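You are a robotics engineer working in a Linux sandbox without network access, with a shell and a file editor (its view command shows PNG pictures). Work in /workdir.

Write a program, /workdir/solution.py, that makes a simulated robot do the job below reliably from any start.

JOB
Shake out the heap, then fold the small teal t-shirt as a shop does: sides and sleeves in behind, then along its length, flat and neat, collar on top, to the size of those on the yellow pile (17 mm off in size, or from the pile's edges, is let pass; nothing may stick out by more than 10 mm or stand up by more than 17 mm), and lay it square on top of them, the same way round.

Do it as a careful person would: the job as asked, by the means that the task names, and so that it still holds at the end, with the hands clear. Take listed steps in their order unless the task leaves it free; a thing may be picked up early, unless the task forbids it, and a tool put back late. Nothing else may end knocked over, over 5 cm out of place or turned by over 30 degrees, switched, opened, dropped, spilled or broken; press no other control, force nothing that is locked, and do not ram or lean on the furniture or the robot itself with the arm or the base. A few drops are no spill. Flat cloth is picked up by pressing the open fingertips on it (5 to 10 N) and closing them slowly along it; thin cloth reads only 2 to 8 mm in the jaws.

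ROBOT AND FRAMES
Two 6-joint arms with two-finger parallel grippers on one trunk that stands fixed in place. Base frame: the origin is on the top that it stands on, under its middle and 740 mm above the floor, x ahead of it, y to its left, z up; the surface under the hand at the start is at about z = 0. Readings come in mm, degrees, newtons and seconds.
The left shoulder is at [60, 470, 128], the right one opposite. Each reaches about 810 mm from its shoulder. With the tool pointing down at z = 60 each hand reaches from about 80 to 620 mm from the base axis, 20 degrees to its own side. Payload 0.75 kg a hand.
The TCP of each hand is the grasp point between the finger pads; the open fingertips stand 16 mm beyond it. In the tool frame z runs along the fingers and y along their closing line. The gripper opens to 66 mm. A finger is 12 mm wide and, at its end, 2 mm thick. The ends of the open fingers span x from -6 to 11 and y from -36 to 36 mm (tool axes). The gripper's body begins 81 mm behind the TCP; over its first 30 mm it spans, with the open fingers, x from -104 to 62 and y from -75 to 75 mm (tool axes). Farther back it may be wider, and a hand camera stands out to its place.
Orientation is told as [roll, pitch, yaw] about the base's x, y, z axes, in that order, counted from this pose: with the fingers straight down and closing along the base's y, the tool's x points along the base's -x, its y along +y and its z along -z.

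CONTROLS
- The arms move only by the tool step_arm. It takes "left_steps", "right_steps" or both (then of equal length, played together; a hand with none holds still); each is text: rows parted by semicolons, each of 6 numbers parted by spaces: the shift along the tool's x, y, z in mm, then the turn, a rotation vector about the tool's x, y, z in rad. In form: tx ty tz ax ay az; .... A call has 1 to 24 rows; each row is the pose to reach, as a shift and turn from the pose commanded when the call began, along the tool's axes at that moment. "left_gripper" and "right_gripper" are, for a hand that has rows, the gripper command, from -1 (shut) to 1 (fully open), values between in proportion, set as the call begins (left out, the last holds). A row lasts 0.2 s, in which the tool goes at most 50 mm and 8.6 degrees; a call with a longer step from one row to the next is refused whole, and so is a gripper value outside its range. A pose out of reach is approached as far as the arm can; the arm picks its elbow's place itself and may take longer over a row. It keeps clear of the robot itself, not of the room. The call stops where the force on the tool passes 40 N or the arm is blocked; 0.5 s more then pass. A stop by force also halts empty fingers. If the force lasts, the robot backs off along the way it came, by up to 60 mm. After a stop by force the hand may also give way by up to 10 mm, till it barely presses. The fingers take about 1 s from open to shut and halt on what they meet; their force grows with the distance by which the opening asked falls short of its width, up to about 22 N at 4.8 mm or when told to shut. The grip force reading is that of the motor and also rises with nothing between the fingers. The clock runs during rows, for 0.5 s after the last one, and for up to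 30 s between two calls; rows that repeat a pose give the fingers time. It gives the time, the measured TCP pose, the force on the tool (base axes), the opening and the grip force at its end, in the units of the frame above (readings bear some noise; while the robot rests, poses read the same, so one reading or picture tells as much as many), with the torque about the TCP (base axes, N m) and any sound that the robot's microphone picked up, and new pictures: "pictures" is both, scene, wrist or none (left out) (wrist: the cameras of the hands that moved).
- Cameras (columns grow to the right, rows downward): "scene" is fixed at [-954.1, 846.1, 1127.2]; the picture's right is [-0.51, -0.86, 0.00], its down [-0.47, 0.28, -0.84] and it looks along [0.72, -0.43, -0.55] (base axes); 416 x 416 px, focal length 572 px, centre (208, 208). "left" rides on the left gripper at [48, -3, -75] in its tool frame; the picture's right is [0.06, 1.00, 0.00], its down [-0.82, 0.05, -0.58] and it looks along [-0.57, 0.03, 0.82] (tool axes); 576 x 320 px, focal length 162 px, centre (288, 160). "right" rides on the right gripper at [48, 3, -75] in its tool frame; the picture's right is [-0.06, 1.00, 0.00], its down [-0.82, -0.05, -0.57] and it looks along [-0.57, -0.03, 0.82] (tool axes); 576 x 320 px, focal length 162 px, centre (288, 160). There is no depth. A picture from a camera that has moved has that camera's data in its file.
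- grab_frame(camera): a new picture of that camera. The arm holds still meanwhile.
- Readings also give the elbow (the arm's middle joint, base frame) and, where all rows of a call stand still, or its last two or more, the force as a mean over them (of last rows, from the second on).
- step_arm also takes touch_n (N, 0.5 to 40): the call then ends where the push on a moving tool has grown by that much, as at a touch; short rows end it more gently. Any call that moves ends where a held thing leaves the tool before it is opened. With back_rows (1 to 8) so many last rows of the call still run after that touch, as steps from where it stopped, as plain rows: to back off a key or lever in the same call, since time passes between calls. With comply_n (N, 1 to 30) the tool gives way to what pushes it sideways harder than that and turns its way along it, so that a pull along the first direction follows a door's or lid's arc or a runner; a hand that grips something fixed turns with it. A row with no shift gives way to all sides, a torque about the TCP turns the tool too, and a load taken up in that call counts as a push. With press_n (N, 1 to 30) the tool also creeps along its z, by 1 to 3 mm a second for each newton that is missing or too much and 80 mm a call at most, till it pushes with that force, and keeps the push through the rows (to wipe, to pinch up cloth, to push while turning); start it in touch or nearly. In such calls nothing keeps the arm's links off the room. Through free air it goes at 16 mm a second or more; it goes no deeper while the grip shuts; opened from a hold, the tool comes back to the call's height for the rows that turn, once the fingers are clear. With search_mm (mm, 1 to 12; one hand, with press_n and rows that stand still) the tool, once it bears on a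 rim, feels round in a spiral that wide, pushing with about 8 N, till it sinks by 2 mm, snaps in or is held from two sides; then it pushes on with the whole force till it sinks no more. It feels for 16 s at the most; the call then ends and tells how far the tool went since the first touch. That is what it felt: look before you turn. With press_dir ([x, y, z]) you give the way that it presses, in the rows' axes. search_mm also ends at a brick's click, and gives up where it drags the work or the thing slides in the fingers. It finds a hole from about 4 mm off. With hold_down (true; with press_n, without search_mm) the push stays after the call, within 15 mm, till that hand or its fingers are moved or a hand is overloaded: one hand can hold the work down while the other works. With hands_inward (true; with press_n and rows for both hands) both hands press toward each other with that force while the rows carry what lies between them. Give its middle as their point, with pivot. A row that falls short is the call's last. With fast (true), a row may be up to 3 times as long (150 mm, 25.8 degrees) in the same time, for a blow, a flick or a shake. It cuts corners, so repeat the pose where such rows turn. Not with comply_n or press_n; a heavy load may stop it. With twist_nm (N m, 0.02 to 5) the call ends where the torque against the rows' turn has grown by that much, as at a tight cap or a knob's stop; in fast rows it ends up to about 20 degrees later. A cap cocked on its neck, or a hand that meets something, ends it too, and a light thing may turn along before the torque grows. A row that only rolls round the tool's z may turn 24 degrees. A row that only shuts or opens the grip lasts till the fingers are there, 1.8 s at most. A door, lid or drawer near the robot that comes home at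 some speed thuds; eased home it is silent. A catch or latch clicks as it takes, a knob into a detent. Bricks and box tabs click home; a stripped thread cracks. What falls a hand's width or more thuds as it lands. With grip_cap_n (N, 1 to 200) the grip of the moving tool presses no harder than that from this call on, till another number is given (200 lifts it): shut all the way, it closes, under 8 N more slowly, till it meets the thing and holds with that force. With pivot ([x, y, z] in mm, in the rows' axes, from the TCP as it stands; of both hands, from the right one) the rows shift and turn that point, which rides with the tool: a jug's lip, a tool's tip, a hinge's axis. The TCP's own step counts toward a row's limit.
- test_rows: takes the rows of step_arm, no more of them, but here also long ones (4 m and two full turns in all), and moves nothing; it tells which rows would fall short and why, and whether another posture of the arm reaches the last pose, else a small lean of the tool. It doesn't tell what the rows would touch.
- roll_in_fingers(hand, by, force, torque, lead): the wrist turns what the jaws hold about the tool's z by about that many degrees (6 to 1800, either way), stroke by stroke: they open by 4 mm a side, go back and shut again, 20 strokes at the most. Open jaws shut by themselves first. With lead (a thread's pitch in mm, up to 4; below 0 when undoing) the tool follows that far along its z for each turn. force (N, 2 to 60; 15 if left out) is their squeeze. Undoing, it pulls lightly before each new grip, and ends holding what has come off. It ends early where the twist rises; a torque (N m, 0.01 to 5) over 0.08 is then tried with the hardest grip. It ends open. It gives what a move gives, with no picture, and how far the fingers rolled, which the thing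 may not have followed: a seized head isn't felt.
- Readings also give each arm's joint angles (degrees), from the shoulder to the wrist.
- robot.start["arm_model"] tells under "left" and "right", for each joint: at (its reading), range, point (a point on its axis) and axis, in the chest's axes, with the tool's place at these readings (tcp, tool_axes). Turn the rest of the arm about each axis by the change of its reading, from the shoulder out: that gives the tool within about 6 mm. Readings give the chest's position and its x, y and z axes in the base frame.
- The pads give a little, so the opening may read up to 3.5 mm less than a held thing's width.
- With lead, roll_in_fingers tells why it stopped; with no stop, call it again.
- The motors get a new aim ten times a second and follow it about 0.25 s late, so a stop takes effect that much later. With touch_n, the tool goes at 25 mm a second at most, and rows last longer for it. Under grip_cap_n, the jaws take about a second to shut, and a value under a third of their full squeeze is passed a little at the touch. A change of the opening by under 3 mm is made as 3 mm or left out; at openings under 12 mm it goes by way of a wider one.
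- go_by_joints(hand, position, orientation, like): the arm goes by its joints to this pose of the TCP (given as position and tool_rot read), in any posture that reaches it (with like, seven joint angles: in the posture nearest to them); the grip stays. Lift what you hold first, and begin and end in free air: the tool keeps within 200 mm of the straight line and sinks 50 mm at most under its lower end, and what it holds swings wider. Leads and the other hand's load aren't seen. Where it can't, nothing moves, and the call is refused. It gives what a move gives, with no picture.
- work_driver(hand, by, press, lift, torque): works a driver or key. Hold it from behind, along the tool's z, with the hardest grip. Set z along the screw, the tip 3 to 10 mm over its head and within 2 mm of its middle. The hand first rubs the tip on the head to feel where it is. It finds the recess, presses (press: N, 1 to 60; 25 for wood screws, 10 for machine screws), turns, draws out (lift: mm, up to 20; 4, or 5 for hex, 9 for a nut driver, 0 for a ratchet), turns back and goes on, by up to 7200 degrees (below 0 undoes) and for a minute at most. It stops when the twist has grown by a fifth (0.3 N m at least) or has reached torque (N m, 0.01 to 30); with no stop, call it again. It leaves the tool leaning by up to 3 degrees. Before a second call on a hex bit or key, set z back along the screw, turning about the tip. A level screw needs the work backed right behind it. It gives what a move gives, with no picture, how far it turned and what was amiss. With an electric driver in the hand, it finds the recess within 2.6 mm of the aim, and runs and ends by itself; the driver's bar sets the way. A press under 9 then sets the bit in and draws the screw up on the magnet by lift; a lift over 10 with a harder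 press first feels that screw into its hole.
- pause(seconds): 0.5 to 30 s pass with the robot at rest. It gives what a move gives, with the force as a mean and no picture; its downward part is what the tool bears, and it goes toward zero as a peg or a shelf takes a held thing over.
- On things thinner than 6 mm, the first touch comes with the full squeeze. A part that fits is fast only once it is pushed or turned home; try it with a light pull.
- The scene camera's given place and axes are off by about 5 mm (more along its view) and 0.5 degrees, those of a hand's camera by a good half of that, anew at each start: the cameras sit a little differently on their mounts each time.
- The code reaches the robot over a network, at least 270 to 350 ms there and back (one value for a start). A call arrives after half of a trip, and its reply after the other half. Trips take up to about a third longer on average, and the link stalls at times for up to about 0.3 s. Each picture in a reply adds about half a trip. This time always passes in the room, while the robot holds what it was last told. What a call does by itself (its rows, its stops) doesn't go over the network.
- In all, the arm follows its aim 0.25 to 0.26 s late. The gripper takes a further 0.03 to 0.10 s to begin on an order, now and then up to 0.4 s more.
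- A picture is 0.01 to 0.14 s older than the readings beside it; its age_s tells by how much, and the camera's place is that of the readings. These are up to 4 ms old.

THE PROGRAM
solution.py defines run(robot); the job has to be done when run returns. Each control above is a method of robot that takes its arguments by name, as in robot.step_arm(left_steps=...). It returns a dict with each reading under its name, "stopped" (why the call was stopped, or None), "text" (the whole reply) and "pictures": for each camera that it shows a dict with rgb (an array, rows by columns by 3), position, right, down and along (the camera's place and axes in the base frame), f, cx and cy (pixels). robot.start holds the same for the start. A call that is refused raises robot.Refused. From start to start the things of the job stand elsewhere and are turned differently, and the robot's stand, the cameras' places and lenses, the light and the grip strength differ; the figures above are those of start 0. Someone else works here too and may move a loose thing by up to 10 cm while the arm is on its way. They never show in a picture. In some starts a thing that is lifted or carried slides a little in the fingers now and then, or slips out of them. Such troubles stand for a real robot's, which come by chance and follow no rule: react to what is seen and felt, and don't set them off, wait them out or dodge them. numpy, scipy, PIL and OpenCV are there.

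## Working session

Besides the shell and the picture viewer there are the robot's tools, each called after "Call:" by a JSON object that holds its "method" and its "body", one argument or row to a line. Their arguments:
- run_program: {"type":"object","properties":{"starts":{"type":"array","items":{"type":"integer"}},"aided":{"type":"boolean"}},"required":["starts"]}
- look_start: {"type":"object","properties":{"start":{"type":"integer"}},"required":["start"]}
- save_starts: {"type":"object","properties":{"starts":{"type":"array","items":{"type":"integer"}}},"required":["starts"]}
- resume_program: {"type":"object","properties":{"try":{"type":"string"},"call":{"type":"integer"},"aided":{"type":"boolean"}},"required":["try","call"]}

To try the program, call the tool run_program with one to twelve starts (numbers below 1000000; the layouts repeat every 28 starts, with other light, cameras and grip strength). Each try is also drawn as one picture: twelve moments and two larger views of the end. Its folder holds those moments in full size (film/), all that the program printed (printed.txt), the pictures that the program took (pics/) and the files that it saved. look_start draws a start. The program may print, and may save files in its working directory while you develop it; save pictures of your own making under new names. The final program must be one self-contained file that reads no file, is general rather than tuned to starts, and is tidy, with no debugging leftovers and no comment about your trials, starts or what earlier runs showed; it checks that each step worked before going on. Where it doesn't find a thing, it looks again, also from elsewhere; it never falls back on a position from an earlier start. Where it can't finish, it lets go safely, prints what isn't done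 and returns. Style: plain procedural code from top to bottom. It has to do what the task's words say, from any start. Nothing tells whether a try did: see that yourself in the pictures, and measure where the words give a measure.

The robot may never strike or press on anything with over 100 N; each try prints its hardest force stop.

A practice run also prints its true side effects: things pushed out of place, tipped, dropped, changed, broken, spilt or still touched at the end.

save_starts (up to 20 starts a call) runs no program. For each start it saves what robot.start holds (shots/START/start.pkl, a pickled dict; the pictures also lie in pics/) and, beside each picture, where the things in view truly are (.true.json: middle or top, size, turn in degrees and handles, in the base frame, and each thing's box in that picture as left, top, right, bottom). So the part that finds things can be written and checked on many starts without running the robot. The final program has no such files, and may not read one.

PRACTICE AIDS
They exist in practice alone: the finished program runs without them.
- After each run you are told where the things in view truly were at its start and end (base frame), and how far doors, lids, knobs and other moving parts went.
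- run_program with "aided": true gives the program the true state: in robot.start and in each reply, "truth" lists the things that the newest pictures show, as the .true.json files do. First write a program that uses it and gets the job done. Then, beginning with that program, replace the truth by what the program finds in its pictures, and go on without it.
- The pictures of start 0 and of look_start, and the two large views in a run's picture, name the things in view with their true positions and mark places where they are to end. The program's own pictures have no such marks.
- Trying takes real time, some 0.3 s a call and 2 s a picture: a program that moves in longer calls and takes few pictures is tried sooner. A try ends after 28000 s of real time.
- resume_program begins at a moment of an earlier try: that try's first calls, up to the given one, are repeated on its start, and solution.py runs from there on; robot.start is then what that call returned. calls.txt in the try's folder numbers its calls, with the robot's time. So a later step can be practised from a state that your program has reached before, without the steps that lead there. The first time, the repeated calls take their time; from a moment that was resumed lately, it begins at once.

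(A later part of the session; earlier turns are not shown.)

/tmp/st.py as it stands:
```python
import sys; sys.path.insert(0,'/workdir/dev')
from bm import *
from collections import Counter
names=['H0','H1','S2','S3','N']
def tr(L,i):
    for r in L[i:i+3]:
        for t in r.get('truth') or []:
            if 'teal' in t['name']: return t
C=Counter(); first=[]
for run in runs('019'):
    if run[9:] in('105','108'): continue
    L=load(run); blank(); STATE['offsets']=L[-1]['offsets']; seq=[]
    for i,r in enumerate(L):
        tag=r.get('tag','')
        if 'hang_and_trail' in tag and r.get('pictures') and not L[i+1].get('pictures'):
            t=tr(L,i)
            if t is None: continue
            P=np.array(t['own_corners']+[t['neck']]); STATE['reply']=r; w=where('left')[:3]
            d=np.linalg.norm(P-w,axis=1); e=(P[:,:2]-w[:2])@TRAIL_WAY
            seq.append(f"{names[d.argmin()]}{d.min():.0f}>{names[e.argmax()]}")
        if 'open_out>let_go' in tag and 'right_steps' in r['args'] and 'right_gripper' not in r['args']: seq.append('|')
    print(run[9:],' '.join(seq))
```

```bash
cd /workdir; cat src/d_survey.py; cat dev/y3.py; cat dev/y6.py
```

```text
# ---------------------------------------------------------------- looking at the table

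HALF_SHIRT = np.array([[14, 0], [9, 38], [0, 52], [16, 78], [39, 131], [76, 212], [102, 243], [185, 198], [189, 158],
                       [437, 158], [437, 0]], float)
SHIRT_LENGTH, HALF_WIDTH = HALF_SHIRT[-2]
CELL = 2.0
TABLE = grid((-40, -420), (680, 460), CELL)
CALIBRATION_POSES = {
    "left": [[230, 280, 354, 0, 0, 0], [333, 178, 334, 10, 0, 50], [252, 76, 285, 15, 0, 0],
             [404, 76, 245, 20, 0, 90], [334, 146, 315, 20, 0, 150], [284, -68, 187, 35, 0, 60]],
    "right": [[300, -250, 354, 0, 0, 0], [332, -198, 334, 10, 0, -50], [298, -302, 284, -10, 0, 0],
              [380, -330, 244, 0, 0, -90], [334, -247, 315, 20, 0, -150], [400, -400, 234, 0, 0, -60]]}
OPEN_FINGERS = np.array([[0, 126], [90, 132], [226, 109], [243, 117], [243, 142], [196, 262], [168, 304], [392, 304],
                         [368, 275], [331, 146], [335, 120], [345, 117], [478, 155], [576, 156], [576, 320], [0, 320]])


def look_from(routes, **options):
    go(routes, rest=2, pictures="wrist", **options)
    return [view_of(hand, STATE["reply"]) for hand in routes]


def learn_the_room():
    """Find the pile and the basket, and calibrate both arms on the edges of the pile's board and of the table."""
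    views = []
    for shift in ([0, 0, 0], [-30, 20, 25], [30, 10, -15]):
        for poses in zip(*CALIBRATION_POSES.values()):
            views += look_from({hand: pose + np.r_[shift, 0, 0, 0] for hand, pose in zip(HANDS, poses)}, grip=1)
        left, right = ([view for view in views if view["hand"] == hand] for hand in HANDS)
        pile = rough_pile(right)
        if pile is not None and calibrate(views, pile):
            STATE["pile"], STATE["basket"] = rough_pile(right), find_basket(left)
            return go({"left": easy_pose("left", [330, 230, 320], Y), "right": PARK["right"]})
    raise Unfinished("the yellow pile and its board were not found")


def shirt_pixels(view):
    """Masks of the shirt with its print, of the pile, and of the robot."""
    warm = view["yellow"] | view["orange"]
    count, labels = cv2.connectedComponents(warm.astype(np.uint8))
    yellow_share = np.bincount(labels.ravel(), view["yellow"].ravel(), count) / np.bincount(labels.ravel())
    pile = warm & (yellow_share[labels] > 0.4) & (np.bincount(labels.ravel())[labels] > 150)
    shirt = cv2.morphologyEx((view["teal"] | warm & ~pile).astype(np.uint8), cv2.MORPH_CLOSE, np.ones((3, 3))) > 0
    fingers = cv2.fillPoly(np.zeros(shirt.shape, np.uint8), [OPEN_FINGERS], 1)[:, ::OWN_SIDE[view["hand"]]] > 0
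    return shirt, pile, fingers | grown(view["dark"], 7)


def largest(mask):
    count, labels = cv2.connectedComponents(cv2.morphologyEx(mask.astype(np.uint8), cv2.MORPH_OPEN, np.ones((3, 3))))
    sizes = np.bincount(labels.ravel(), minlength=2)[1:]
    return labels == 1 + sizes.argmax()


def from_above(views, height=4.0):
    """The views joined into maps of the table; the nearest and steepest view counts most.

    The footprint is where all views see the shirt, which also holds for a tall heap.
    """
    points = raised(TABLE, height)
    weights, sums, footprint = 1e-12, 0.0, True
    for view in views:
        shirt, pile, robot = shirt_pixels(view)
        pixels, ray = project(view, points), points - view["eye"]
        visible = sample(robot, pixels, 1.0) < 0.01
        weight = visible * (300 * ray[..., 2] ** 2 / np.linalg.norm(ray, axis=-1) ** 3) ** 6
        here = np.stack([sample(mask, pixels) for mask in (shirt, pile, shirt & (view["orange"] | view["yellow"]))])
        weights, sums = weights + weight, sums + weight * here
        footprint = footprint & (~visible | (here[0] + here[1] > 0.1))
    shirt, pile, emblem = sums / weights > 0.5
    return {"shirt": largest(shirt), "footprint": largest(shirt & footprint), "pile": largest(pile), "print": emblem}


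def area(mask):
    return mask.sum() * CELL ** 2


def survey(stations=(150, 320, 490), height=4.0):
    """Look over the free part of the table with both hands; if the shirt is not there, look farther to the sides."""
    views = []
    for row, left, right in ((stations, 220, -40), ((250, 420), 340, -220)):
        for x in sorted(row, reverse=bool(STATE["pose"]["left"][0] > np.mean(row))):
            views += look_from({"left": easy_pose("left", [x, left, 300], Y), "right": easy_pose("right", [x, right, 300], Y)}, grip=1)
        sight = from_above(views, height)
        if area(sight["shirt"]) > 5000:
            return sight
    raise Unfinished("the teal shirt was not found")


def end_of(shirt, direction):
    """The outermost bit of cloth in a direction, and the way it points."""
    points = TABLE[shirt]
    tip = points[np.argmax(points @ direction)]
    tip = points[np.linalg.norm(points - tip, axis=1) < 10].mean(0)
    outward = unit(tip - points[np.linalg.norm(points - tip, axis=1) < 45].mean(0))
    return tip + 3 * outward, outward


def rim(mask, place, axis, side, stations):
    """How far a mask reaches along one of a place's axes, to one side, at some stations on the other."""
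    points = local(TABLE[mask], place)
    return side * np.array([np.max(side * points[np.abs(points[:, 1 - axis] - station) < 1.5, axis], initial=-999) + 0.5
                            for station in stations])


def fitted_line(stations, values):
    """Slope, offset and unevenness of the line through most of some values."""
    first, second = np.triu_indices(len(stations), len(stations) // 3)
    slope = np.median((values[second] - values[first]) / (stations[second] - stations[first]))
    offset = np.median(values - slope * stations)
    return slope, offset, np.percentile(np.abs(values - slope * stations - offset), 90)


def outline():
    """Points all round the flat shirt in its own frame, whose x runs from the collar to the hem."""
    half = np.vstack([np.linspace(a, b, int(np.linalg.norm(b - a) / 6), endpoint=False) for a, b in zip(HALF_SHIRT, HALF_SHIRT[1:])])
    return np.vstack([half, half * [1, -1]])


def depth_in(mask):
    """A function that tells how far points lie inside a mask."""
    inside, outside = (cv2.distanceTransform(part.astype(np.uint8), cv2.DIST_L2, 5) for part in (mask, ~mask))
    depth = CELL * (inside - outside - mask + 0.5)
    return lambda points: map_coordinates(depth, (points - TABLE[0, 0]).T / CELL, order=1, cval=-99.0)


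def fitted_outline(depth, points, place):
    """The place near a rough one where points lie best on a mask's edge, and how far each is off."""
    fit = least_squares(lambda place: depth(placed(points, place)), place, loss="cauchy", f_scale=3.0)
    return fit.x, np.abs(fit.fun)


def top_edge(y):
    """Points on the edge that runs from sleeve to sleeve over the collar."""
    return np.stack([np.interp(np.abs(y), HALF_SHIRT[:7, 1], HALF_SHIRT[:7, 0]), y], -1)


def find_shoulders(shirt):
    """The shirt's place as its collar tells it; None unless that lies flat and free, with both shoulders or a sleeve."""
    contours = cv2.findContours(shirt.astype(np.uint8), cv2.RETR_EXTERNAL, cv2.CHAIN_APPROX_NONE)[0]
    edge = TABLE[tuple(max(contours, key=len)[:, 0, ::-1].T)]
    depth, best, found = depth_in(shirt), 2.8, None
    for right, left in ((-140, 140), (-85, 215), (-215, 85)):
        points, places = top_edge(np.arange(right, left + 1, 5.0)), []
        chord = points[-1] - points[0]
        for k, start in enumerate(edge):
            onward = np.roll(edge, -k, 0)[::-1] - start
            angle = heading(onward[np.argmax(np.linalg.norm(onward, axis=1) > np.linalg.norm(chord))]) - heading(chord)
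            places.append(np.r_[placed(-points[0], np.r_[start, angle]), wrap(angle)])
        place, errors = fitted_outline(depth, points, min(places, key=lambda place: np.mean(depth(placed(points, place)) ** 2)))
        say("shoulders", place, np.sqrt(np.mean(errors ** 2)))
        if np.sqrt(np.mean(errors ** 2)) < best:
            best, found = np.sqrt(np.mean(errors ** 2)), place
    return found


def find_hem(shirt):
    """The shirt's place as its lower part tells it; None unless that lies flat and free."""
    patch, best, place = grid((-252, -252), (253, 253), 3 * CELL), 0.93, None
    for angle in range(0, 360, 4):
        inside, margin, around = (drawn(placed(box(length, 2 * HALF_WIDTH + extra) - [75, 0], np.array([0, 0, angle])), patch)
                                  for length, extra in ((134, -16), (166, 16), (210, 60)))
        around *= (1 - margin) * (patch @ toward(angle) > -150)
        score = cv2.filter2D(shirt[::3, ::3].astype(np.float32), -1, inside / inside.sum() - around / around.sum(),
                             borderType=cv2.BORDER_CONSTANT)
        if score.max() > best:
            best, place = score.max(), np.r_[TABLE[::3, ::3].reshape(-1, 2)[score.argmax()], angle]
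    if place is None:
        return None
    across, along = np.arange(-110.0, 111, 5), np.arange(-150.0, -44, 5)
    slope, offset, uneven = fitted_line(across, rim(shirt, place, 0, 1, across))
    left, right = (rim(shirt, place, 1, side, along) for side in (1, -1))
    say("hem", place, best, uneven, np.percentile(np.abs(left - right - 2 * HALF_WIDTH), 80))
    if uneven > 10 or np.percentile(np.abs(left - right - 2 * HALF_WIDTH), 80) > 26:
        return None
    place = np.r_[placed([offset, np.median(left + right) / 2], place), place[2] - np.degrees(slope)]
    return np.r_[placed([-SHIRT_LENGTH, 0], place), place[2]]


def grip_on(mask, place, point, outward, depth):
    """A grip on the cloth's edge near a point of a place's frame; outward is an angle in that frame."""
    spot = np.r_[placed(point, place), place[2] + outward]
    return {"point": placed([np.median(rim(mask, spot, 0, 1, [-4, 0, 4])) - depth, 0], spot), "inward": -toward(spot[2])}


def fitted_box(mask, place):
    """Place, length and width of a nearly rectangular thing, from a rough place of it."""
    for _ in range(3):
        points = local(TABLE[mask], place)
        low, high = np.percentile(points, [15, 85], axis=0)
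        along, across = (np.arange(low[axis], high[axis], 4.0) for axis in (0, 1))
        slopes = [fitted_line(along, rim(mask, place, 1, side, along))[0] for side in (1, -1)]
        slopes.append(-fitted_line(across, rim(mask, place, 0, -1, across))[0])
        slope = np.average(slopes, weights=(high - low)[[0, 0, 1]] ** 2 * [1, 1, 2])
        place = np.r_[placed((low + high) / 2, place), place[2] + np.degrees(slope)]
    half = (high - low) / 2
    ends = np.array([[side * np.percentile(side * rim(mask, place, axis, side, np.linspace(-1, 1, 31) * half[1 - axis]), 70)
                      for axis in (0, 1)] for side in (-1, 1)])
    return np.r_[placed(ends.mean(0), place), place[2]], ends[1] - ends[0]


def sticks_out(mask, place, size):
    """How far a packet juts beyond its sides and its fold."""
    return max(np.sort(side * rim(mask, place, axis, side, np.linspace(-0.5, 0.5, 81) * size[1 - axis]))[-3] - size[axis] / 2
               for axis, side in ((1, 1), (1, -1), (0, -1)))


def pile_views():
    """The right hand's views from above the pile."""
    spots = STATE["pile"][:2] + [[-75, 25], [25, -10]]
    return [look_from({"right": easy_pose("right", np.r_[spot, 275], Y, roll_near=60)}, grip=1)[0] for spot in spots]


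def measure_pile():
    """Find the pile's exact place and size. If it is no longer where it was, look again from elsewhere."""
    for _ in range(3):
        before, mask = STATE["pile"], from_above(pile_views(), PILE_TOP - 8)["pile"]
        if area(mask) > PILE_SIZE.prod() / 2:
            STATE["pile"], STATE["pile size"] = fitted_box(mask, before)
            if np.linalg.norm((STATE["pile"] - before)[:2]) < 40:
                return STATE["pile"]
        else:
            found = rough_pile([look_from({"right": pose})[0] for pose in CALIBRATION_POSES["right"]])
            STATE["pile"] = before if found is None else found
    raise Unfinished("the yellow pile was not found again")
from bm import *
import re
def jut(mask, place):
    place,size=fitted_box(mask,place)
    out=[]
    for axis,side in ((1,1),(1,-1),(0,-1),(0,1)):
        st=np.arange(-1,1.001,.025)*size[1-axis]/2
        r=side*rim(mask,place,axis,side,st)-size[axis]/2
        out.append(np.sort(r)[-3])
    return size.round(),np.round(out)
for run in runs('035')+['034_start137']:
    L=load(run); blank(); T=open(f'../runs/{run}/trace.txt').read().split('\n')
    l=[x for x in T if x.startswith('piled')]
    if not l: continue
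    a=[np.array(eval(x)) for x in re.findall(r'\[[^\]]*\]',l[0])]; pile,packet=a[0],a[2]
    G=[g for g in groups(L,'survey') if 'length' in L[g[0]]['tag']]
    o=[jut(from_above(views(L,G[0]),19)['footprint'],packet)]
    G=groups(L,'pile_views')
    for g in G[1:3]:
        V=views(L,g[:2]); s=from_above(V,69)
        o.append(jut(s['footprint'],pile))
    y=from_above(V,42)['pile']; yy=np.any([sample(shirt_pixels(v)[1],project(v,raised(TABLE,42)))>.5 for v in V],0)
    out=(np.abs(local(TABLE,pile))>a[1]/2+15).any(-1)
    print(run[9:],*[f'{a} {b}' for a,b in o],'yellow',area(y),area(y&out),area(yy&out),sep=' | ')
from pk import *
import re
ims=[];lab=[]
for run in runs('037'):
    L=load(run); blank(); T=open(f'../runs/{run}/trace.txt').read().split('\n')
    P=[[np.array(eval(x)) for x in re.findall(r'\[[^\]]*\]',l)] for l in T if l.startswith('piled')]
    laid=[l for l in T if l.startswith('laid')]
    G=groups(L,'check_pile>pile_views'); M=groups(L,'measure_pile>pile_views')
    for k,g in enumerate(G):
        m=[x for x in M if x[-1]<g[0]]; pile=P[len(m)-1][0]; 
        i=max(i for i in range(g[0]) if L[i].get('tag','').endswith('stack>let_go'))-3
        STATE['offsets']=L[i]['offsets']; STATE['reply']=L[i]
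        H=[np.r_[local(where(h)[:2],pile),where(h)[2:5]].round().astype(int).tolist() for h in HANDS]
        print(run[9:],pile,H,L[i]['left_opening'],L[i]['right_opening'],laid[k][:40], 'offL',L[i]['offsets']['left'].round(1))
        im,to=ortho(views(L,g),pile,66,cell=1.0); B=box(*P[len(m)-1][1]+[5,14]); cv2.polylines(im,[np.array([to(p) for p in B])],True,(255,0,255),1)
        for h in H: cv2.circle(im,to(h),3,(0,0,255),-1)
        ims.append(im); lab.append(run[9:])
mont(ims,5,'/workdir/v/a.png',1.0,lab)
```

```bash
cd /workdir; cat dev/pk.py dev/bm.py; cat dev/y7.py; grep -hE "^(top held|folded|laid|piled|held|strip)" runs/037_start16[0269]/trace.txt runs/037_start171/trace.txt | cut -c1-220
```

```text
"""pk.py RUN[,RUN]: packet on the table, pile before, pile after (ortho), close-ups"""
from st import *
ims=[];lab=[]
def ortho(V,place,z,cell=0.7,R=150):
    P=grid((-R,-R),(R,R),cell); X3=raised(placed(P,place),z); acc=0; W=0
    for v in V:
        px=project(v,X3); im=np.stack([sample(v['rgb'][...,k],px) for k in(2,1,0)],-1)
        d=X3-v['eye']; dist=np.linalg.norm(d,axis=-1)
        w=(sample(~shirt_pixels(v)[2],px)>.99)*((-d[...,2]/dist)**2/dist*300)**8
        acc=acc+im*w[...,None]; W=W+w
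    im=np.ascontiguousarray(np.clip(acc/(W[...,None]+1e-20)*1.5,0,255).astype(np.uint8)[::-1,::-1])
    to=lambda p:(int((P[0,-1,1]-p[1])/cell),int((P[-1,0,0]-p[0])/cell))
    return im,to
def truebox(im,to,place,r,col=(255,0,255)):
    for t in r.get('truth') or []:
        if 'yellow' in t['name'] and t['centre'][2]>30:
            B=local(placed(box(229,189),np.r_[t['centre'][:2],t.get('turn',t.get('yaw',0))+90]),place)
            cv2.polylines(im,[np.array([to(p) for p in B])],True,col,1)
def crop(p,S=428):
    im=np.clip(bgr(p)*1.4,0,255).astype(np.uint8); t=grown(colours(p['rgb'])['teal'],9); r,k=np.nonzero(largest(t))
    cy,cx=(r.min()+r.max())/2,(k.min()+k.max())/2; R=max(45,max(np.ptp(r),np.ptp(k))*0.6); h=S/2
    return cv2.warpAffine(im,np.float32([[h/R,0,h-h/R*cx],[0,h/R,h-h/R*cy]]),(S+1,S+1),flags=cv2.INTER_CUBIC)
if __name__=='__main__':
  for run in sys.argv[1].split(','):
    L=load(run); blank(); T=open(f'../runs/{run}/trace.txt').read().split('\n')
    l=[x for x in T if x.startswith('piled')][-1]
    import re
    a=[np.array(eval(x)) for x in re.findall(r'\[[^\]]*\]',l)]; pile,packet=a[0],a[2]
    G=[g for g in groups(L,'survey') if 'length' in L[g[0]]['tag']]
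    ims.append(ortho(views(L,G[-1]),packet,14)[0]); lab.append(run[9:]+' packet')
    G=groups(L,'pile_views')
    G=[g for g in G if "take_off" not in L[g[0]-1]["tag"] and "put_down" not in L[g[0]-1]["tag"]]
    for g,z in ((G[0],42),(G[-1][:2],66)):
        im,to=ortho(views(L,g),pile,z); truebox(im,to,pile,L[g[-1]]); ims.append(im); lab.append('z%d'%z)
    C=[r for r in L if r.get('tag','').endswith('close_ups') and r.get('pictures')]
    for r in C[-2:]: ims.append(crop(r['pictures']['right'])); lab.append('')
  mont(ims,5,'/workdir/v/a.png',1.0,lab)
"""bm.py RUN TAG NTH : mosaics of the NTH group of pictures with TAG over a batch"""
from lib import *
import os
def groups(L,tag):
    idx=[i for i,r in enumerate(L) if r.get('tag','').endswith(tag) and r.get('pictures')]
    G=[]
    for i in idx:
        if G and all(L[j].get("tag","").endswith(tag) for j in range(G[-1][-1],i)): G[-1].append(i)
        else: G.append([i])
    return G
def runs(n): return sorted([os.path.basename(d) for d in glob.glob(f'/workdir/runs/{n}_start*') if os.path.exists(d+'/log.pkl')],key=lambda s:int(s.split('start')[1]))
if __name__=='__main__':
    n,tag,k=sys.argv[1],sys.argv[2],int(sys.argv[3]); ims=[];lab=[]
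    box_=eval(sys.argv[4]) if len(sys.argv)>4 else ((30,-230),(630,380),1.6,4)
    for run in runs(n):
        L=load(run); blank(); G=groups(L,tag)
        if len(G)<=k or len(G)<-k: continue
        ims.append(mosaic(views(L,G[k]),lo=box_[0],hi=box_[1],cell=box_[2])); lab.append(run[9:]+' '+str(G[k]))
    mont(ims,box_[3],'/workdir/v/a.png',1.0,lab)
from pk import *
import re
ims=[];lab=[]
for run in runs('037'):
    L=load(run); blank(); T=open(f'../runs/{run}/trace.txt').read().split('\n')
    last={}; n=0
    for l in T:
        m=re.match(r'\[(\d+)\]',l)
        if m: n=int(m.group(1)); continue
        k=l.split(' ')[0]
        if k=='strip': last['strip']=(n,np.array(eval(re.findall(r'\[[^\]]*\]',l)[0])),re.findall(r'\[[^\]]*\]',l)[1])
        if k=='top': last['top']=l[9:]
        if k=='folded':
            j,place,sz=last['strip']
            i=max(i for i in range(n) if L[i].get('tag','').endswith('fold_length>let_go'))-3
            STATE['offsets']=L[i]['offsets']; STATE['reply']=L[i]
            print(run[9:],sz,last['top'],'got',[local(where(h)[:2],place).round().astype(int).tolist() for h in HANDS],l[7:21],end=' ')
            a=ortho(views(L,[j-1,j]),place,8,cell=1.6,R=240)[0][:,70:230]
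            b=ortho(views(L,[n-1,n]),np.r_[placed([30,0],place),place[2]],16,cell=1.6,R=240)[0][:,70:230]
            ims.append(np.hstack([a,b])); lab.append(run[9:]); print()
        if k=='held': print('      ',l,end=' ')
        if k=='laid': print(l[:24])
mont(ims,5,'/workdir/v/a.png',1.15,lab)
strip [358.9, 98.7, -21.9] [427.9, 171.0]
top held [-159.9, -2.6] 138.2 3.6 end [215.8, 68.9] [212.6, -75.2]
folded [221.8, 198.2] print 6540.0 juts 3.1
piled [184.3, -175.5, 0.8] [213.5, 170.6] packet [486.7, 45.3, -23.9] [221.8, 198.2]
held [-84.0, 2.9] 121.9 1.3
laid [1.1, -9.3] -5.8 [221.0, 196.6] wanted [218.5, 184.6] corners [[11.8, -15.1], [-8.2, -26.0], [-9.6, -3.5], [10.5, 7.4]] juts 3.3
strip [326.4, 122.6, -16.5] [431.8, 177.5]
top held [-180.0, -6.6] 119.9 -1.7 end [233.7, 52.4] [223.2, -70.6]
folded [222.1, 196.1] print 6520.0 juts 2.7
piled [183.8, -177.5, 0.7] [212.8, 170.6] packet [470.4, 77.5, -17.7] [222.1, 195.7]
held [-82.1, 1.7] 134.3 0.3
laid [5.1, -4.8] -5.4 [228.1, 191.4] wanted [217.8, 184.6] corners [[18.8, -12.6], [0.7, -18.6], [-8.5, 2.9], [9.5, 8.9]] juts 3.3
strip [363.5, 119.4, -21.9] [420.5, 185.4]
strip [365.5, 119.8, -21.8] [414.0, 186.0]
strip [368.1, 119.9, -21.2] [409.5, 187.8]
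top held [-150.6, -8.1] 133.5 7.4 end [205.6, 60.1] [189.3, -79.3]
strip [363.9, 75.6, -16.4] [427.5, 176.5]
strip [366.4, 76.6, -14.7] [422.5, 177.1]
top held [-153.5, -4.9] 132.9 9.5 end [219.7, 62.6] [202.1, -74.8]
folded [216.7, 184.2] print 7040.0 juts 5.0
piled [150.4, -220.4, -14.8] [217.3, 174.4] packet [500.1, 46.6, -12.5] [216.7, 184.2]
held [-80.7, -1.1] 118.5 0.8
laid [0.4, -5.9] 0.3 [216.1, 190.9] wanted [222.3, 188.4] corners [[-3.2, -4.1], [-2.3, -6.6], [3.9, -7.7], [3.0, -5.2]] juts 5.4
strip [372.4, 62.5, -20.3] [426.6, 179.1]
strip [376.8, 64.3, -18.6] [420.8, 185.4]
top held [-158.2, -4.4] 130.9 12.4 end [219.9, 61.9] [201.0, -72.5]
folded [210.7, 187.9] print 6588.0 juts 4.1
piled [171.7, -175.5, 10.9] [215.2, 174.6] packet [513.1, 27.2, -20.1] [211.1, 187.9]
held [-75.4, -0.4] 129.0 0.6
laid [-8.6, -3.2] -3.4 [206.5, 185.3] wanted [220.2, 188.6] corners [[-10.1, -11.2], [-21.2, -7.6], [-7.2, 4.8], [4.0, 1.2]] juts 5.7
strip [362.1, 65.8, -23.0] [434.9, 179.3]
top held [-172.4, -6.0] 127.4 -7.1 end [211.5, 61.5] [233.7, -73.1]
folded [211.0, 191.0] print 6448.0 juts 3.6
piled [94.1, -222.2, 5.7] [215.3, 174.5] packet [485.6, 15.3, -21.6] [211.1, 190.9]
held [-71.9, -1.9] 130.0 -2.6
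laid [-9.2, 6.3] 5.7 [219.4, 187.7] wanted [220.3, 188.5] corners [[-19.5, 16.3], [-0.9, 18.1], [1.1, -3.6], [-17.5, -5.4]] juts 4.4
strip [358.4, 78.0, -23.5] [439.3, 174.5]
top held [-176.3, -4.4] 130.8 -9.3 end [211.8, 62.9] [231.6, -70.9]
folded [210.7, 203.6] print 6624.0 juts 5.6
piled [94.6, -222.5, 6.1] [214.2, 174.8] packet [487.5, 28.5, -30.5] [210.9, 203.6]
held [-67.5, -3.3] 141.0 -3.7
laid [6.1, 7.2] 5.5 [230.6, 189.9] wanted [219.2, 188.8] corners [[2.1, 18.3], [20.3, 18.1], [10.0, -4.0], [-8.2, -3.7]] juts 2.8
strip [360.9, 55.1, -19.2] [422.9, 177.1]
strip [365.2, 55.0, -17.9] [415.7, 180.5]
top held [-152.5, -4.6] 131.0 4.8 end [215.5, 61.7] [204.7, -73.8]
folded [215.8, 186.7] print 7320.0 juts 2.8
piled [193.7, -222.5, -4.3] [216.1, 174.1] packet [494.9, 17.2, -21.3] [216.0, 186.8]
held [-78.0, 1.0] 127.0 0.4
laid [5.8, -9.4] -1.2 [218.1, 198.1] wanted [221.1, 188.1] corners [[6.3, -6.7], [2.2, -16.7], [5.3, -12.2], [9.4, -2.2]] juts 9.1
```

```bash
cd /workdir; cat src/a_core.py src/c_hands.py
```

```text
"""Shake out a heaped t-shirt, fold it as a shop does and lay it on the pile.

Lengths are mm, angles are degrees. A hand's pose is six numbers: x, y, z of the fingertips, how far
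the fingers lean away from the shoulder, how far they lean to the left, and the roll about them.
"""
import cv2
import numpy as np
from scipy.ndimage import map_coordinates
from scipy.optimize import least_squares

HANDS = ("left", "right")
SHOULDER = {"left": np.array([60.0, 470.0, 128.0]), "right": np.array([60.0, -470.0, 128.0])}
UPPER_ARM, FOREARM, WRIST_TO_TCP, TCP_TO_TIP = 306.0, 300.0, 199.7, 16.0
DOWN = np.diag([-1.0, 1.0, -1.0])
X, Y, Z = np.eye(3)

STATE = {}


class Unfinished(Exception):
    """The job cannot be done."""


class Setback(Exception):
    """A step went wrong in a way that a fresh try may mend."""


class Missed(Setback):
    """The fingers shut without cloth; the shirt still lies much as it did."""


# ---------------------------------------------------------------- geometry

def unit(v):
    v = np.asarray(v, float)
    return v / (np.linalg.norm(v, axis=-1, keepdims=True) + 1e-9)


def turn(vector):
    """Rotation matrix of a rotation vector in degrees."""
    return cv2.Rodrigues(np.radians(np.asarray(vector, float)))[0]


def rotation_vector(matrix):
    return np.degrees(cv2.Rodrigues(matrix)[0].ravel())


def heading(v):
    return float(np.degrees(np.arctan2(v[1], v[0])))


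def toward(angle):
    return np.array([np.cos(np.radians(angle)), np.sin(np.radians(angle))])


def wrap(angle, period=360.0):
    return (angle + period / 2) % period - period / 2


def placed(points, place):
    """Points of a flat thing's own frame in the base frame; place is x, y, heading."""
    return np.asarray(points, float) @ turn(Z * place[2])[:2, :2].T + place[:2]


def local(points, place):
    return (np.asarray(points, float) - place[:2]) @ turn(Z * place[2])[:2, :2]


def raised(points, z):
    points = np.asarray(points, float)
    return np.concatenate([points, np.full(points.shape[:-1] + (1,), float(z))], -1)


def box(length, width):
    return np.array([[1, 1], [1, -1], [-1, -1], [-1, 1]]) * [length / 2, width / 2]


# ---------------------------------------------------------------- the arms

def frame(hand, pose):
    """TCP and tool axes of a pose."""
    azimuth = heading(pose[:2] - SHOULDER[hand][:2])
    axes = turn(Z * azimuth) @ turn(-Y * pose[3]) @ turn(X * pose[4]) @ DOWN @ turn(Z * pose[5])
    return pose[:3] - TCP_TO_TIP * axes[:, 2], axes


def pose_for(hand, tip, fingers, closing, roll_near=0.0, period=180.0):
    """The pose whose fingers point along one direction and close along another."""
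    tip = np.asarray(tip, float)
    d = turn(-Z * heading(tip[:2] - SHOULDER[hand][:2])) @ unit(fingers)
    pose = np.r_[tip, np.degrees(np.arctan2(d[0], -d[2])), np.degrees(np.arcsin(d[1])), 0.0]
    axes = frame(hand, pose)[1]
    roll = np.degrees(np.arctan2(-closing @ axes[:, 0], closing @ axes[:, 1]))
    pose[5] = roll_near + wrap(roll - roll_near, period)
    return pose


def joints(hand, tcp, axes):
    """A point and the axis of each joint, and the bend of the wrist."""
    shoulder = SHOULDER[hand]
    wrist = tcp - WRIST_TO_TCP * axes[:, 2]
    span = np.linalg.norm(wrist - shoulder)
    out = unit(wrist - shoulder)
    side = unit(np.cross(Z, out))
    cos = np.clip((UPPER_ARM ** 2 + span ** 2 - FOREARM ** 2) / (2 * UPPER_ARM * span), -1, 1)
    elbow = shoulder + UPPER_ARM * (cos * out + np.sqrt(1 - cos ** 2) * np.cross(out, side))
    forearm = unit(wrist - elbow)
    pitch = np.cross(forearm, axes[:, 2])
    pitch = unit(pitch * np.sign(pitch @ side) + 0.01 * side)
    bend = np.degrees(np.arccos(np.clip(forearm @ axes[:, 2], -1, 1)))
    return [(shoulder, Z), (shoulder, side), (elbow, side), (wrist, forearm), (wrist, pitch), (tcp, axes[:, 2])], bend


def near_wall(hand, chain):
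    """Whether the right elbow has swung back toward the wall."""
    return hand == "right" and (chain[2][0] - SHOULDER[hand])[:2] @ unit((chain[3][0] - SHOULDER[hand])[:2]) < -42


def off_wall(hand, pose):
    """A pose with the fingers leant so that the elbow keeps off the wall."""
    while pose[3] > -45 and near_wall(hand, joints(hand, *frame(hand, pose))[0]):
        pose = pose - [0, 0, 0, 1, 0, 0]
    return pose


def reachable(hand, pose):
    chain, bend = joints(hand, *frame(hand, pose))
    wrist = chain[3][0] - SHOULDER[hand]
    in_front = wrist[:2] @ unit(pose[:2] - SHOULDER[hand][:2]) > 70
    return in_front and 180 < np.linalg.norm(wrist) < 580 and bend < 122 and not near_wall(hand, chain)


def eased(hand, tip, closing, fingers, roll_near, period):
    """The pose nearest to the one asked that the arm reaches with ease by leaning the fingers, or None."""
    tip = np.asarray(tip, float)
    side = unit(np.cross(Z, tip - SHOULDER[hand]))
    closing = side if closing is None else np.r_[closing, 0.0][:3]
    for lean in sorted(range(-45, 101, 3), key=abs):
        pose = pose_for(hand, tip, turn(-side * lean) @ unit(fingers), closing, roll_near, period)
        if reachable(hand, pose):
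            return pose
    return None


def easy_pose(hand, tip, closing=None, fingers=-Z, roll_near=0.0, period=180.0):
    pose = eased(hand, tip, closing, fingers, roll_near, period)
    if pose is None:
        raise Setback("a place lies out of the %s hand's reach" % hand)
    return pose


def shifted(hand, pose, by):
    """A pose moved elsewhere, turned as little as may be."""
    axes = frame(hand, pose)[1]
    return easy_pose(hand, pose[:3] + by, axes[:, 1], axes[:, 2], pose[5])


def joint_error(chain, offsets):
    """Rotation and shift from where the motors read the hand to where it is."""
    spin, shift = np.eye(3), np.zeros(3)
    for (point, axis), angle in zip(chain, offsets):
        step = turn(axis * angle)
        shift = shift + spin @ (point - step @ point)
        spin = spin @ step
    return spin, shift


def reading(hand, reply):
    roll, pitch, yaw = reply[hand + "_tool_rot"]
    return np.array(reply[hand + "_position"], float), turn(Z * yaw) @ turn(Y * pitch) @ turn(X * roll) @ DOWN


def where(hand):
    """The pose that a hand has got to."""
    tcp, axes = reading(hand, STATE["reply"])
    spin, shift = joint_error(joints(hand, tcp, axes)[0], STATE["offsets"][hand])
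    tcp, axes = spin @ tcp + shift, spin @ axes
    return pose_for(hand, tcp + TCP_TO_TIP * axes[:, 2], axes[:, 2], axes[:, 1], STATE["pose"][hand][5], 360.0)


def command_for(hand, pose):
    """What the motors must read for a pose. A nearly straight wrist is kept in the arm's plane."""
    goal, goal_axes = frame(hand, pose)
    share = np.clip((joints(hand, goal, goal_axes)[1] - 15) / 15, 0, 1)
    tcp, axes = goal, goal_axes
    for _ in range(3):
        spin, shift = joint_error(joints(hand, tcp, axes)[0], STATE["offsets"][hand])
        tip = spin.T @ (pose[:3] - shift)
        plain = frame(hand, np.r_[tip, pose[3:]])[1]
        axes = turn(share * rotation_vector(spin.T @ goal_axes @ plain.T)) @ plain
        tcp = tip - TCP_TO_TIP * axes[:, 2]
    return tcp, axes


def resync(hand):
    STATE["command"][hand] = reading(hand, STATE["reply"])
    STATE["pose"][hand] = where(hand)


def row_text(hand, commands):
    tcp, axes = STATE["command"][hand]
    rows = [np.r_[axes.T @ (p - tcp), np.radians(rotation_vector(axes.T @ r))] for p, r in commands]
    return ";".join(" ".join("%.5f" % v for v in row) for row in rows)


def plan(routes, step=45.0, swivel=7.5):
    """Cut the hands' routes into rows; the hands pass their waypoints together."""
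    now = {hand: STATE["pose"][hand] for hand in routes}
    last = {hand: STATE["command"][hand] for hand in routes}
    rows = {hand: [] for hand in routes}
    for i in range(max(len(route) for route in routes.values())):
        goal = {hand: np.array(route[min(i, len(route) - 1)], float) for hand, route in routes.items()}
        count = 1
        while True:
            part, excess = {}, 0.0
            for hand in routes:
                poses = [off_wall(hand, pose) for pose in np.linspace(now[hand], goal[hand], count + 1)[1:]]
                part[hand] = [(pose, command_for(hand, pose)) for pose in poses]
                chain = [last[hand]] + [command for _, command in part[hand]]
                for (p, r), (q, s) in zip(chain, chain[1:]):
                    excess = max(excess, np.linalg.norm(q - p) / step, np.linalg.norm(rotation_vector(r.T @ s)) / swivel)
            if excess <= 1:
                break
            if count > 150:
                raise Setback("no smooth way for the hand")
            count = max(count + 1, int(count * min(excess, 8)))
        for hand in routes:
            rows[hand] += part[hand]
            last[hand] = part[hand][-1][1]
        now = goal
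    return rows


def move(routes, grip=None, step=45.0, swivel=7.5, rest=0, **options):
    """Take each hand through its waypoints. Tells whether the whole way was gone."""
    routes = {hand: np.atleast_2d(np.array(route, float)) for hand, route in routes.items()}
    rows = plan(routes, step, swivel)
    rows = {hand: part + [part[-1]] * rest for hand, part in rows.items()}
    count = len(next(iter(rows.values())))
    for first in range(0, count, 24):
        arguments = dict(options)
        if first + 24 < count:
            arguments.pop("pictures", None)
        for hand, part in rows.items():
            arguments[hand + "_steps"] = row_text(hand, [command for _, command in part[first:first + 24]])
            if grip is not None and first == 0:
                arguments[hand + "_gripper"] = grip
        reply = STATE["reply"] = STATE["robot"].step_arm(**arguments)
        cut_short = bool(reply["stopped"]) or any("out of reach" in key for key in reply)
        for hand, part in rows.items():
            pose, (tcp, axes) = part[first:first + 24][-1]
            crept = ((reading(hand, reply)[0] - tcp) @ axes[:, 2] + 3) * axes[:, 2] * ("press_n" in options)
            STATE["pose"][hand], STATE["command"][hand] = pose + np.r_[crept, 0, 0, 0], (tcp + crept, axes)
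            if cut_short:
                resync(hand)
        if cut_short:
            return False
    return True


def jaws(width):
    """Gripper command for an opening."""
    return width / 33.0 - 1.0


def stay(hands, **options):
    return move({hand: STATE["pose"][hand] for hand in hands}, **options)


def begin(robot):
    STATE.update(robot=robot, reply=robot.start, misses=0, command={}, pose={hand: np.zeros(6) for hand in HANDS},
                 offsets={hand: np.zeros(6) for hand in HANDS}, mount={hand: np.zeros(6) for hand in HANDS})
    for hand in HANDS:
        resync(hand)


# ---------------------------------------------------------------- handling cloth

PARK = {"left": [330, 400, 280, 0, 0, 0], "right": [330, -300, 280, 0, 0, 0]}
OWN_SIDE = {"left": 1, "right": -1}
HAND_BALLS = np.array([[0, 52, -95, 25], [0, -52, -95, 25], [-80, 0, -105, 28], [45, 0, -90, 22],
                       [0, 25, -45, 20], [0, -25, -45, 20]])
MAST_BALLS = np.vstack([np.linspace([0, 0, 100, 18], [-160, 0, 570, 18], 16), [[0, 0, 20, 50], [0, 0, 60, 38]]])


def balls(hand, pose):
    """An arm as balls: x, y, z, radius."""
    tcp, axes = frame(hand, pose)
    chain = joints(hand, tcp, axes)[0]
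    links = np.vstack([np.linspace(chain[2][0], chain[3][0], 8), np.linspace(chain[3][0], tcp - 100 * axes[:, 2], 4)])
    return np.vstack([np.c_[links, np.full(12, 36)], np.c_[tcp + HAND_BALLS[:, :3] @ axes.T, HAND_BALLS[:, 3]]])


def gap(a, b):
    return (np.linalg.norm(a[:, None, :3] - b[None, :, :3], axis=-1) - a[:, None, 3] - b[None, :, 3]).min()


def room_gap(arm):
    """How far an arm stays from the mast, the table, the pile and the basket."""
    over_pile = (np.abs(local(arm[:, :2], STATE["pile"])) < PILE_SIZE / 2 + arm[:, 3:]).all(1)
    over_basket = (np.abs(local(arm[:, :2], STATE["basket"])) < BASKET_SIZE / 2 + [35, 15] + arm[:, 3:]).all(1)
    ground = np.where(over_basket, BASKET_TOP, np.where(over_pile, PILE_TOP, 0.0))
    return min(gap(arm, MAST_BALLS) - 15, (arm[:, 2] - arm[:, 3] - ground).min())


def on_board(points, margin):
    return (np.abs(local(points, STATE["pile"])) < BOARD_SIZE / 2 + margin).all(-1)


def pinch_choices(hand, grip, scoop, slack):
    """Poses that can pinch at a grip, each with its cost and its balls, the best first.

    The finger outside the cloth's edge must be the lower one, so that it gets all layers, and it must keep off
    the bare board, which it would drag along. Close to its shoulder an arm is too stiff to press gently.
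    """
    if np.linalg.norm(grip["point"] - SHOULDER[hand][:2]) < 235:
        return []
    swing = [heading(grip.get(key, grip["point"]) - SHOULDER[hand][:2]) for key in ("point", "end")]
    choices, spin = [], grip.get("spin", 0) + swing[0] - swing[1]
    for swivel in np.unique([0, -slack, slack, -slack / 2, slack / 2]):
        inward = np.r_[toward(heading(grip["inward"]) + swivel), 0]
        if on_board(grip["point"] - np.outer([10, 46], inward[:2]), 12).any() and not grip.get("inside"):
            continue
        for sense in grip.get("senses", (1, -1)):
            for lean in range(-45, 46, 9):
                for cant in grip.get("cants", (2, 6, 14, 22, 30)):
                    fingers = turn(inward * lean) @ turn(np.cross(inward, Z) * cant) @ -Z
                    pose = pose_for(hand, np.r_[grip["point"] - 22 * inward[:2], grip.get("floor", 0)], fingers, sense * inward, 0.0, 360.0)
                    rolls = np.abs([pose[5], pose[5] - spin])
                    if rolls.max() < 155 and reachable(hand, pose) and joints(hand, *frame(hand, pose))[1] > 24:
                        arm = balls(hand, pose)
                        cost = abs(swivel) / 10 + (lean / 20) ** 2 + abs(cant - scoop) / 8 + (cant < 5) + rolls.mean() / 100
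                        if room_gap(arm) > 8:
                            choices.append((cost, pose, arm))
    return sorted(choices, key=lambda choice: choice[0])


def pinch_poses(grips, scoop=6, slack=15):
    """Poses for the grips of one or two hands that keep them apart, or None."""
    choices = [pinch_choices(hand, grip, scoop, slack)[:80] for hand, grip in grips.items()]
    if len(choices) == 1:
        teams = [(choice,) for choice in choices[0]]
    else:
        teams = sorted(((a, b) for a in choices[0] for b in choices[1]), key=lambda team: team[0][0] + team[1][0])
    for team in teams:
        if len(team) == 1 or gap(team[0][2], team[1][2]) > 20:
            return {hand: choice[1] for hand, choice in zip(grips, team)}
    return None


def holding(hand):
    return 0.6 < STATE["reply"][hand + "_opening"] < 19


def go(routes, **options):
    """A move through free air."""
    if not move(routes, **options):
        raise Setback("a hand was stopped on its way")


def carry(routes, **options):
    """A move with cloth in the hands."""
    if not (move(routes, **options) and all(holding(hand) for hand in routes)):
        raise Setback("the cloth slipped from a hand")


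def nip(grips, poses, width):
    """Press the open fingers on the cloth and shut them, the outer one sweeping the edge up to the inner one.

    The soft arms stick on the table, so they are first pushed until the fingers slide.
    """
    starts, sweeps, inward = {}, {}, {hand: np.r_[grip["inward"], 0, 0, 0, 0] for hand, grip in grips.items()}
    for hand, grip in grips.items():
        axes = frame(hand, poses[hand])[1]
        closing = axes[:, 1] * width / 2
        corner = abs(closing[2]) + max(-11 * axes[2, 0], 6 * axes[2, 0])
        sweeps[hand] = np.r_[closing[:2] * np.sign(closing[:2] @ grip["inward"]), min(0, 1 - abs(closing[2])), 0, 0, 0]
        starts[hand] = np.r_[grip["point"] - sweeps[hand][:2], poses[hand][2] + corner, poses[hand][3:]]
    near = {hand: shifted(hand, start - 5 * inward[hand], 30 * Z) for hand, start in starts.items()}
    move(near, grip=jaws(width), step=30, rest=1)
    lag = {hand: np.clip(near[hand][:3] - where(hand)[:3], -25, 25) for hand in grips}
    move({hand: start - 4 * inward[hand] + np.r_[lag[hand] + 3 * Z, 0, 0, 0] for hand, start in starts.items()}, step=16, rest=1)
    for k in range(4):
        now = {hand: where(hand) for hand in grips}
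        short = {hand: (starts[hand] - now[hand]) @ inward[hand] for hand in grips}
        if k and max(short.values()) < 2.5 and max(heights[hand] - now[hand][2] for hand in grips) < 5:
            break
        heights = {hand: now[hand][2] for hand in grips}
        for hand in grips:
            grips[hand].setdefault("held", now[hand][:2] + sweeps[hand][:2])
        move({hand: STATE["pose"][hand] + inward[hand] * np.clip((1 + 0.7 * k) * short[hand], 0, 8) for hand in grips}, press_n=6, rest=2)
    move({hand: STATE["pose"][hand] + sweeps[hand] for hand in grips}, grip=-1, press_n=6, step=7, rest=3)


def pinch(options, width=38, scoop=6, slack=15):
    """Pinch the cloth at the first set of grips that the hands can get at.

    A grip is the point where the fingers are to meet and the way from the cloth's edge inward.
    After a miss the fingers reach farther in.
    """
    for grips in options:
        poses = pinch_poses(grips, scoop, slack)
        if poses:
            break
    else:
        raise Setback("the hands cannot get at the cloth")
    farther = 5 * min(STATE["misses"], 2)
    grips = {hand: grip | {"point": grip["point"] + farther * grip["inward"]} for hand, grip in grips.items()}
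    idle = {hand: PARK[hand] for hand in HANDS if hand not in grips and not holding(hand)}
    go({hand: shifted(hand, pose, Z * 130) for hand, pose in poses.items()} | idle, grip=jaws(width + farther))
    nip(grips, poses, width + farther)
    if not all(holding(hand) for hand in grips):
        say("MISSED", *[hand for hand in grips if not holding(hand)])
        STATE["misses"] += 1
        let_go({hand: -15 * grip["inward"] for hand, grip in grips.items()})
        raise Missed("the fingers caught no cloth")
    STATE["misses"] = 0
    return grips


def settle(goals):
    """Make up for the lag of the soft joints, so that the hands come to rest where they should."""
    for _ in range(2):
        errors = {hand: goal[:3] - where(hand)[:3] for hand, goal in goals.items()}
        if np.abs(list(errors.values())).max() > 3:
            carry({hand: STATE["pose"][hand] + np.r_[np.clip(0.8 * error, -10, 10), 0, 0, 0] for hand, error in errors.items()}, rest=1)


def let_go(ways, away=None):
    """Open the fingers a little, comb the held edge down by drawing each hand its way, and take the hands up or away."""
    stay(ways, grip=jaws(22), rest=1)
    go({hand: shifted(hand, STATE["pose"][hand], np.r_[way, 9]) for hand, way in ways.items()}, step=14)
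    go(away or {hand: shifted(hand, STATE["pose"][hand], Z * 125) for hand in ways})


def pair_poses(station, width, spreads, back):
    """Poses of two hands side by side that lean apart and back, and how clear they keep."""
    facing, poses = toward(station[3]), {}
    for (hand, side), spread in zip(OWN_SIDE.items(), spreads):
        outward = side * toward(station[3] + 90)
        fingers = np.r_[-np.tan(np.radians(spread)) * outward - np.tan(np.radians(back)) * facing, -1]
        poses[hand] = eased(hand, np.r_[station[:2] + outward * width / 2, station[2]], side * facing, fingers,
                            side * 20 - station[3], 360.0)
        if poses[hand] is None:
            return None, -1.0
    arms = [balls(hand, pose) for hand, pose in poses.items()]
    bend = min(joints(hand, *frame(hand, pose))[1] for hand, pose in poses.items())
    return poses, min(gap(*arms), gap(np.vstack(arms), MAST_BALLS) - 10,
                      max(min(2 * (bend - 12), room_gap(np.vstack(arms)) + 10), 1))


def pair(stations, width):
    """Routes for two hands side by side; a station is x, y, z of their middle and the way they face."""
    best, routes = 0.0, None
    for left, right, back in sorted(np.ndindex(9, 4, 4), key=lambda leans: np.linalg.norm(np.multiply(leans, [1, 1, 2]))):
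        poses, least = [], np.inf
        for station in np.array(stations, float):
            found, clearance = pair_poses(station, width, (8 * left, 8 * right), 12 * back)
            poses, least = poses + [found], min(least, clearance)
            if least <= best:
                break
        if least > best:
            best, routes = least, {hand: [pose[hand] for pose in poses] for hand in HANDS}
        if best > 20:
            break
    if routes is None:
        raise Setback("the hands cannot carry the shirt there together")
    return routes


def pair_freely(stations, width):
    """Routes for two hands side by side that lean no more than each station needs."""
    routes = [pair([station], width) for station in stations]
    return {hand: [route[hand][0] for route in routes] for hand in HANDS}


def shake(routes):
    """Jerk the hands up and down between two poses each, and end at the first."""
    carry({hand: route[0] for hand, route in routes.items()})
    carry({hand: [low, low, high, high] * 3 for hand, (high, low) in routes.items()}, fast=True, step=100, swivel=22, rest=2)


def pair_grips(points, inward):
    """Grips for two hands side by side, the left at the first point."""
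    ahead = np.sign(toward(heading(points[0] - points[1]) - 90) @ inward)
    return {hand: {"point": point, "inward": inward, "senses": [OWN_SIDE[hand] * ahead]} for hand, point in zip(HANDS, points)}


def held_at():
    """The middle between the hands, how far apart they are and the way they face."""
    left, right = (where(hand)[:2] for hand in HANDS)
    return (left + right) / 2, np.linalg.norm(left - right), wrap(heading(left - right) - 90)


def put_down():
    """Lower whatever the hands still hold to the free part of the table, let go and draw back."""
    held = [hand for hand in HANDS if holding(hand)]
    for hand in HANDS:
        if hand not in held:
            move({hand: STATE["pose"][hand]}, grip=jaws(30))
            move({hand: [shifted(hand, STATE["pose"][hand], Z * max(0, 160 - STATE["pose"][hand][2])), PARK[hand]]})
    if len(held) == 2:
        move(pair([(330, 110, max(where("left")[2], 200), 0), (400, 110, 35, 0)], held_at()[1]))
    elif held:
        hand, height = held[0], max(where(held[0])[2], 200)
        move({hand: [easy_pose(hand, [330, 100, z], roll_near=STATE["pose"][hand][5] / 3) for z in (height, 50)]})
    if held:
        stay(held, grip=jaws(30), rest=1)
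        move({hand: shifted(hand, STATE["pose"][hand], Z * 150) for hand in held})
```

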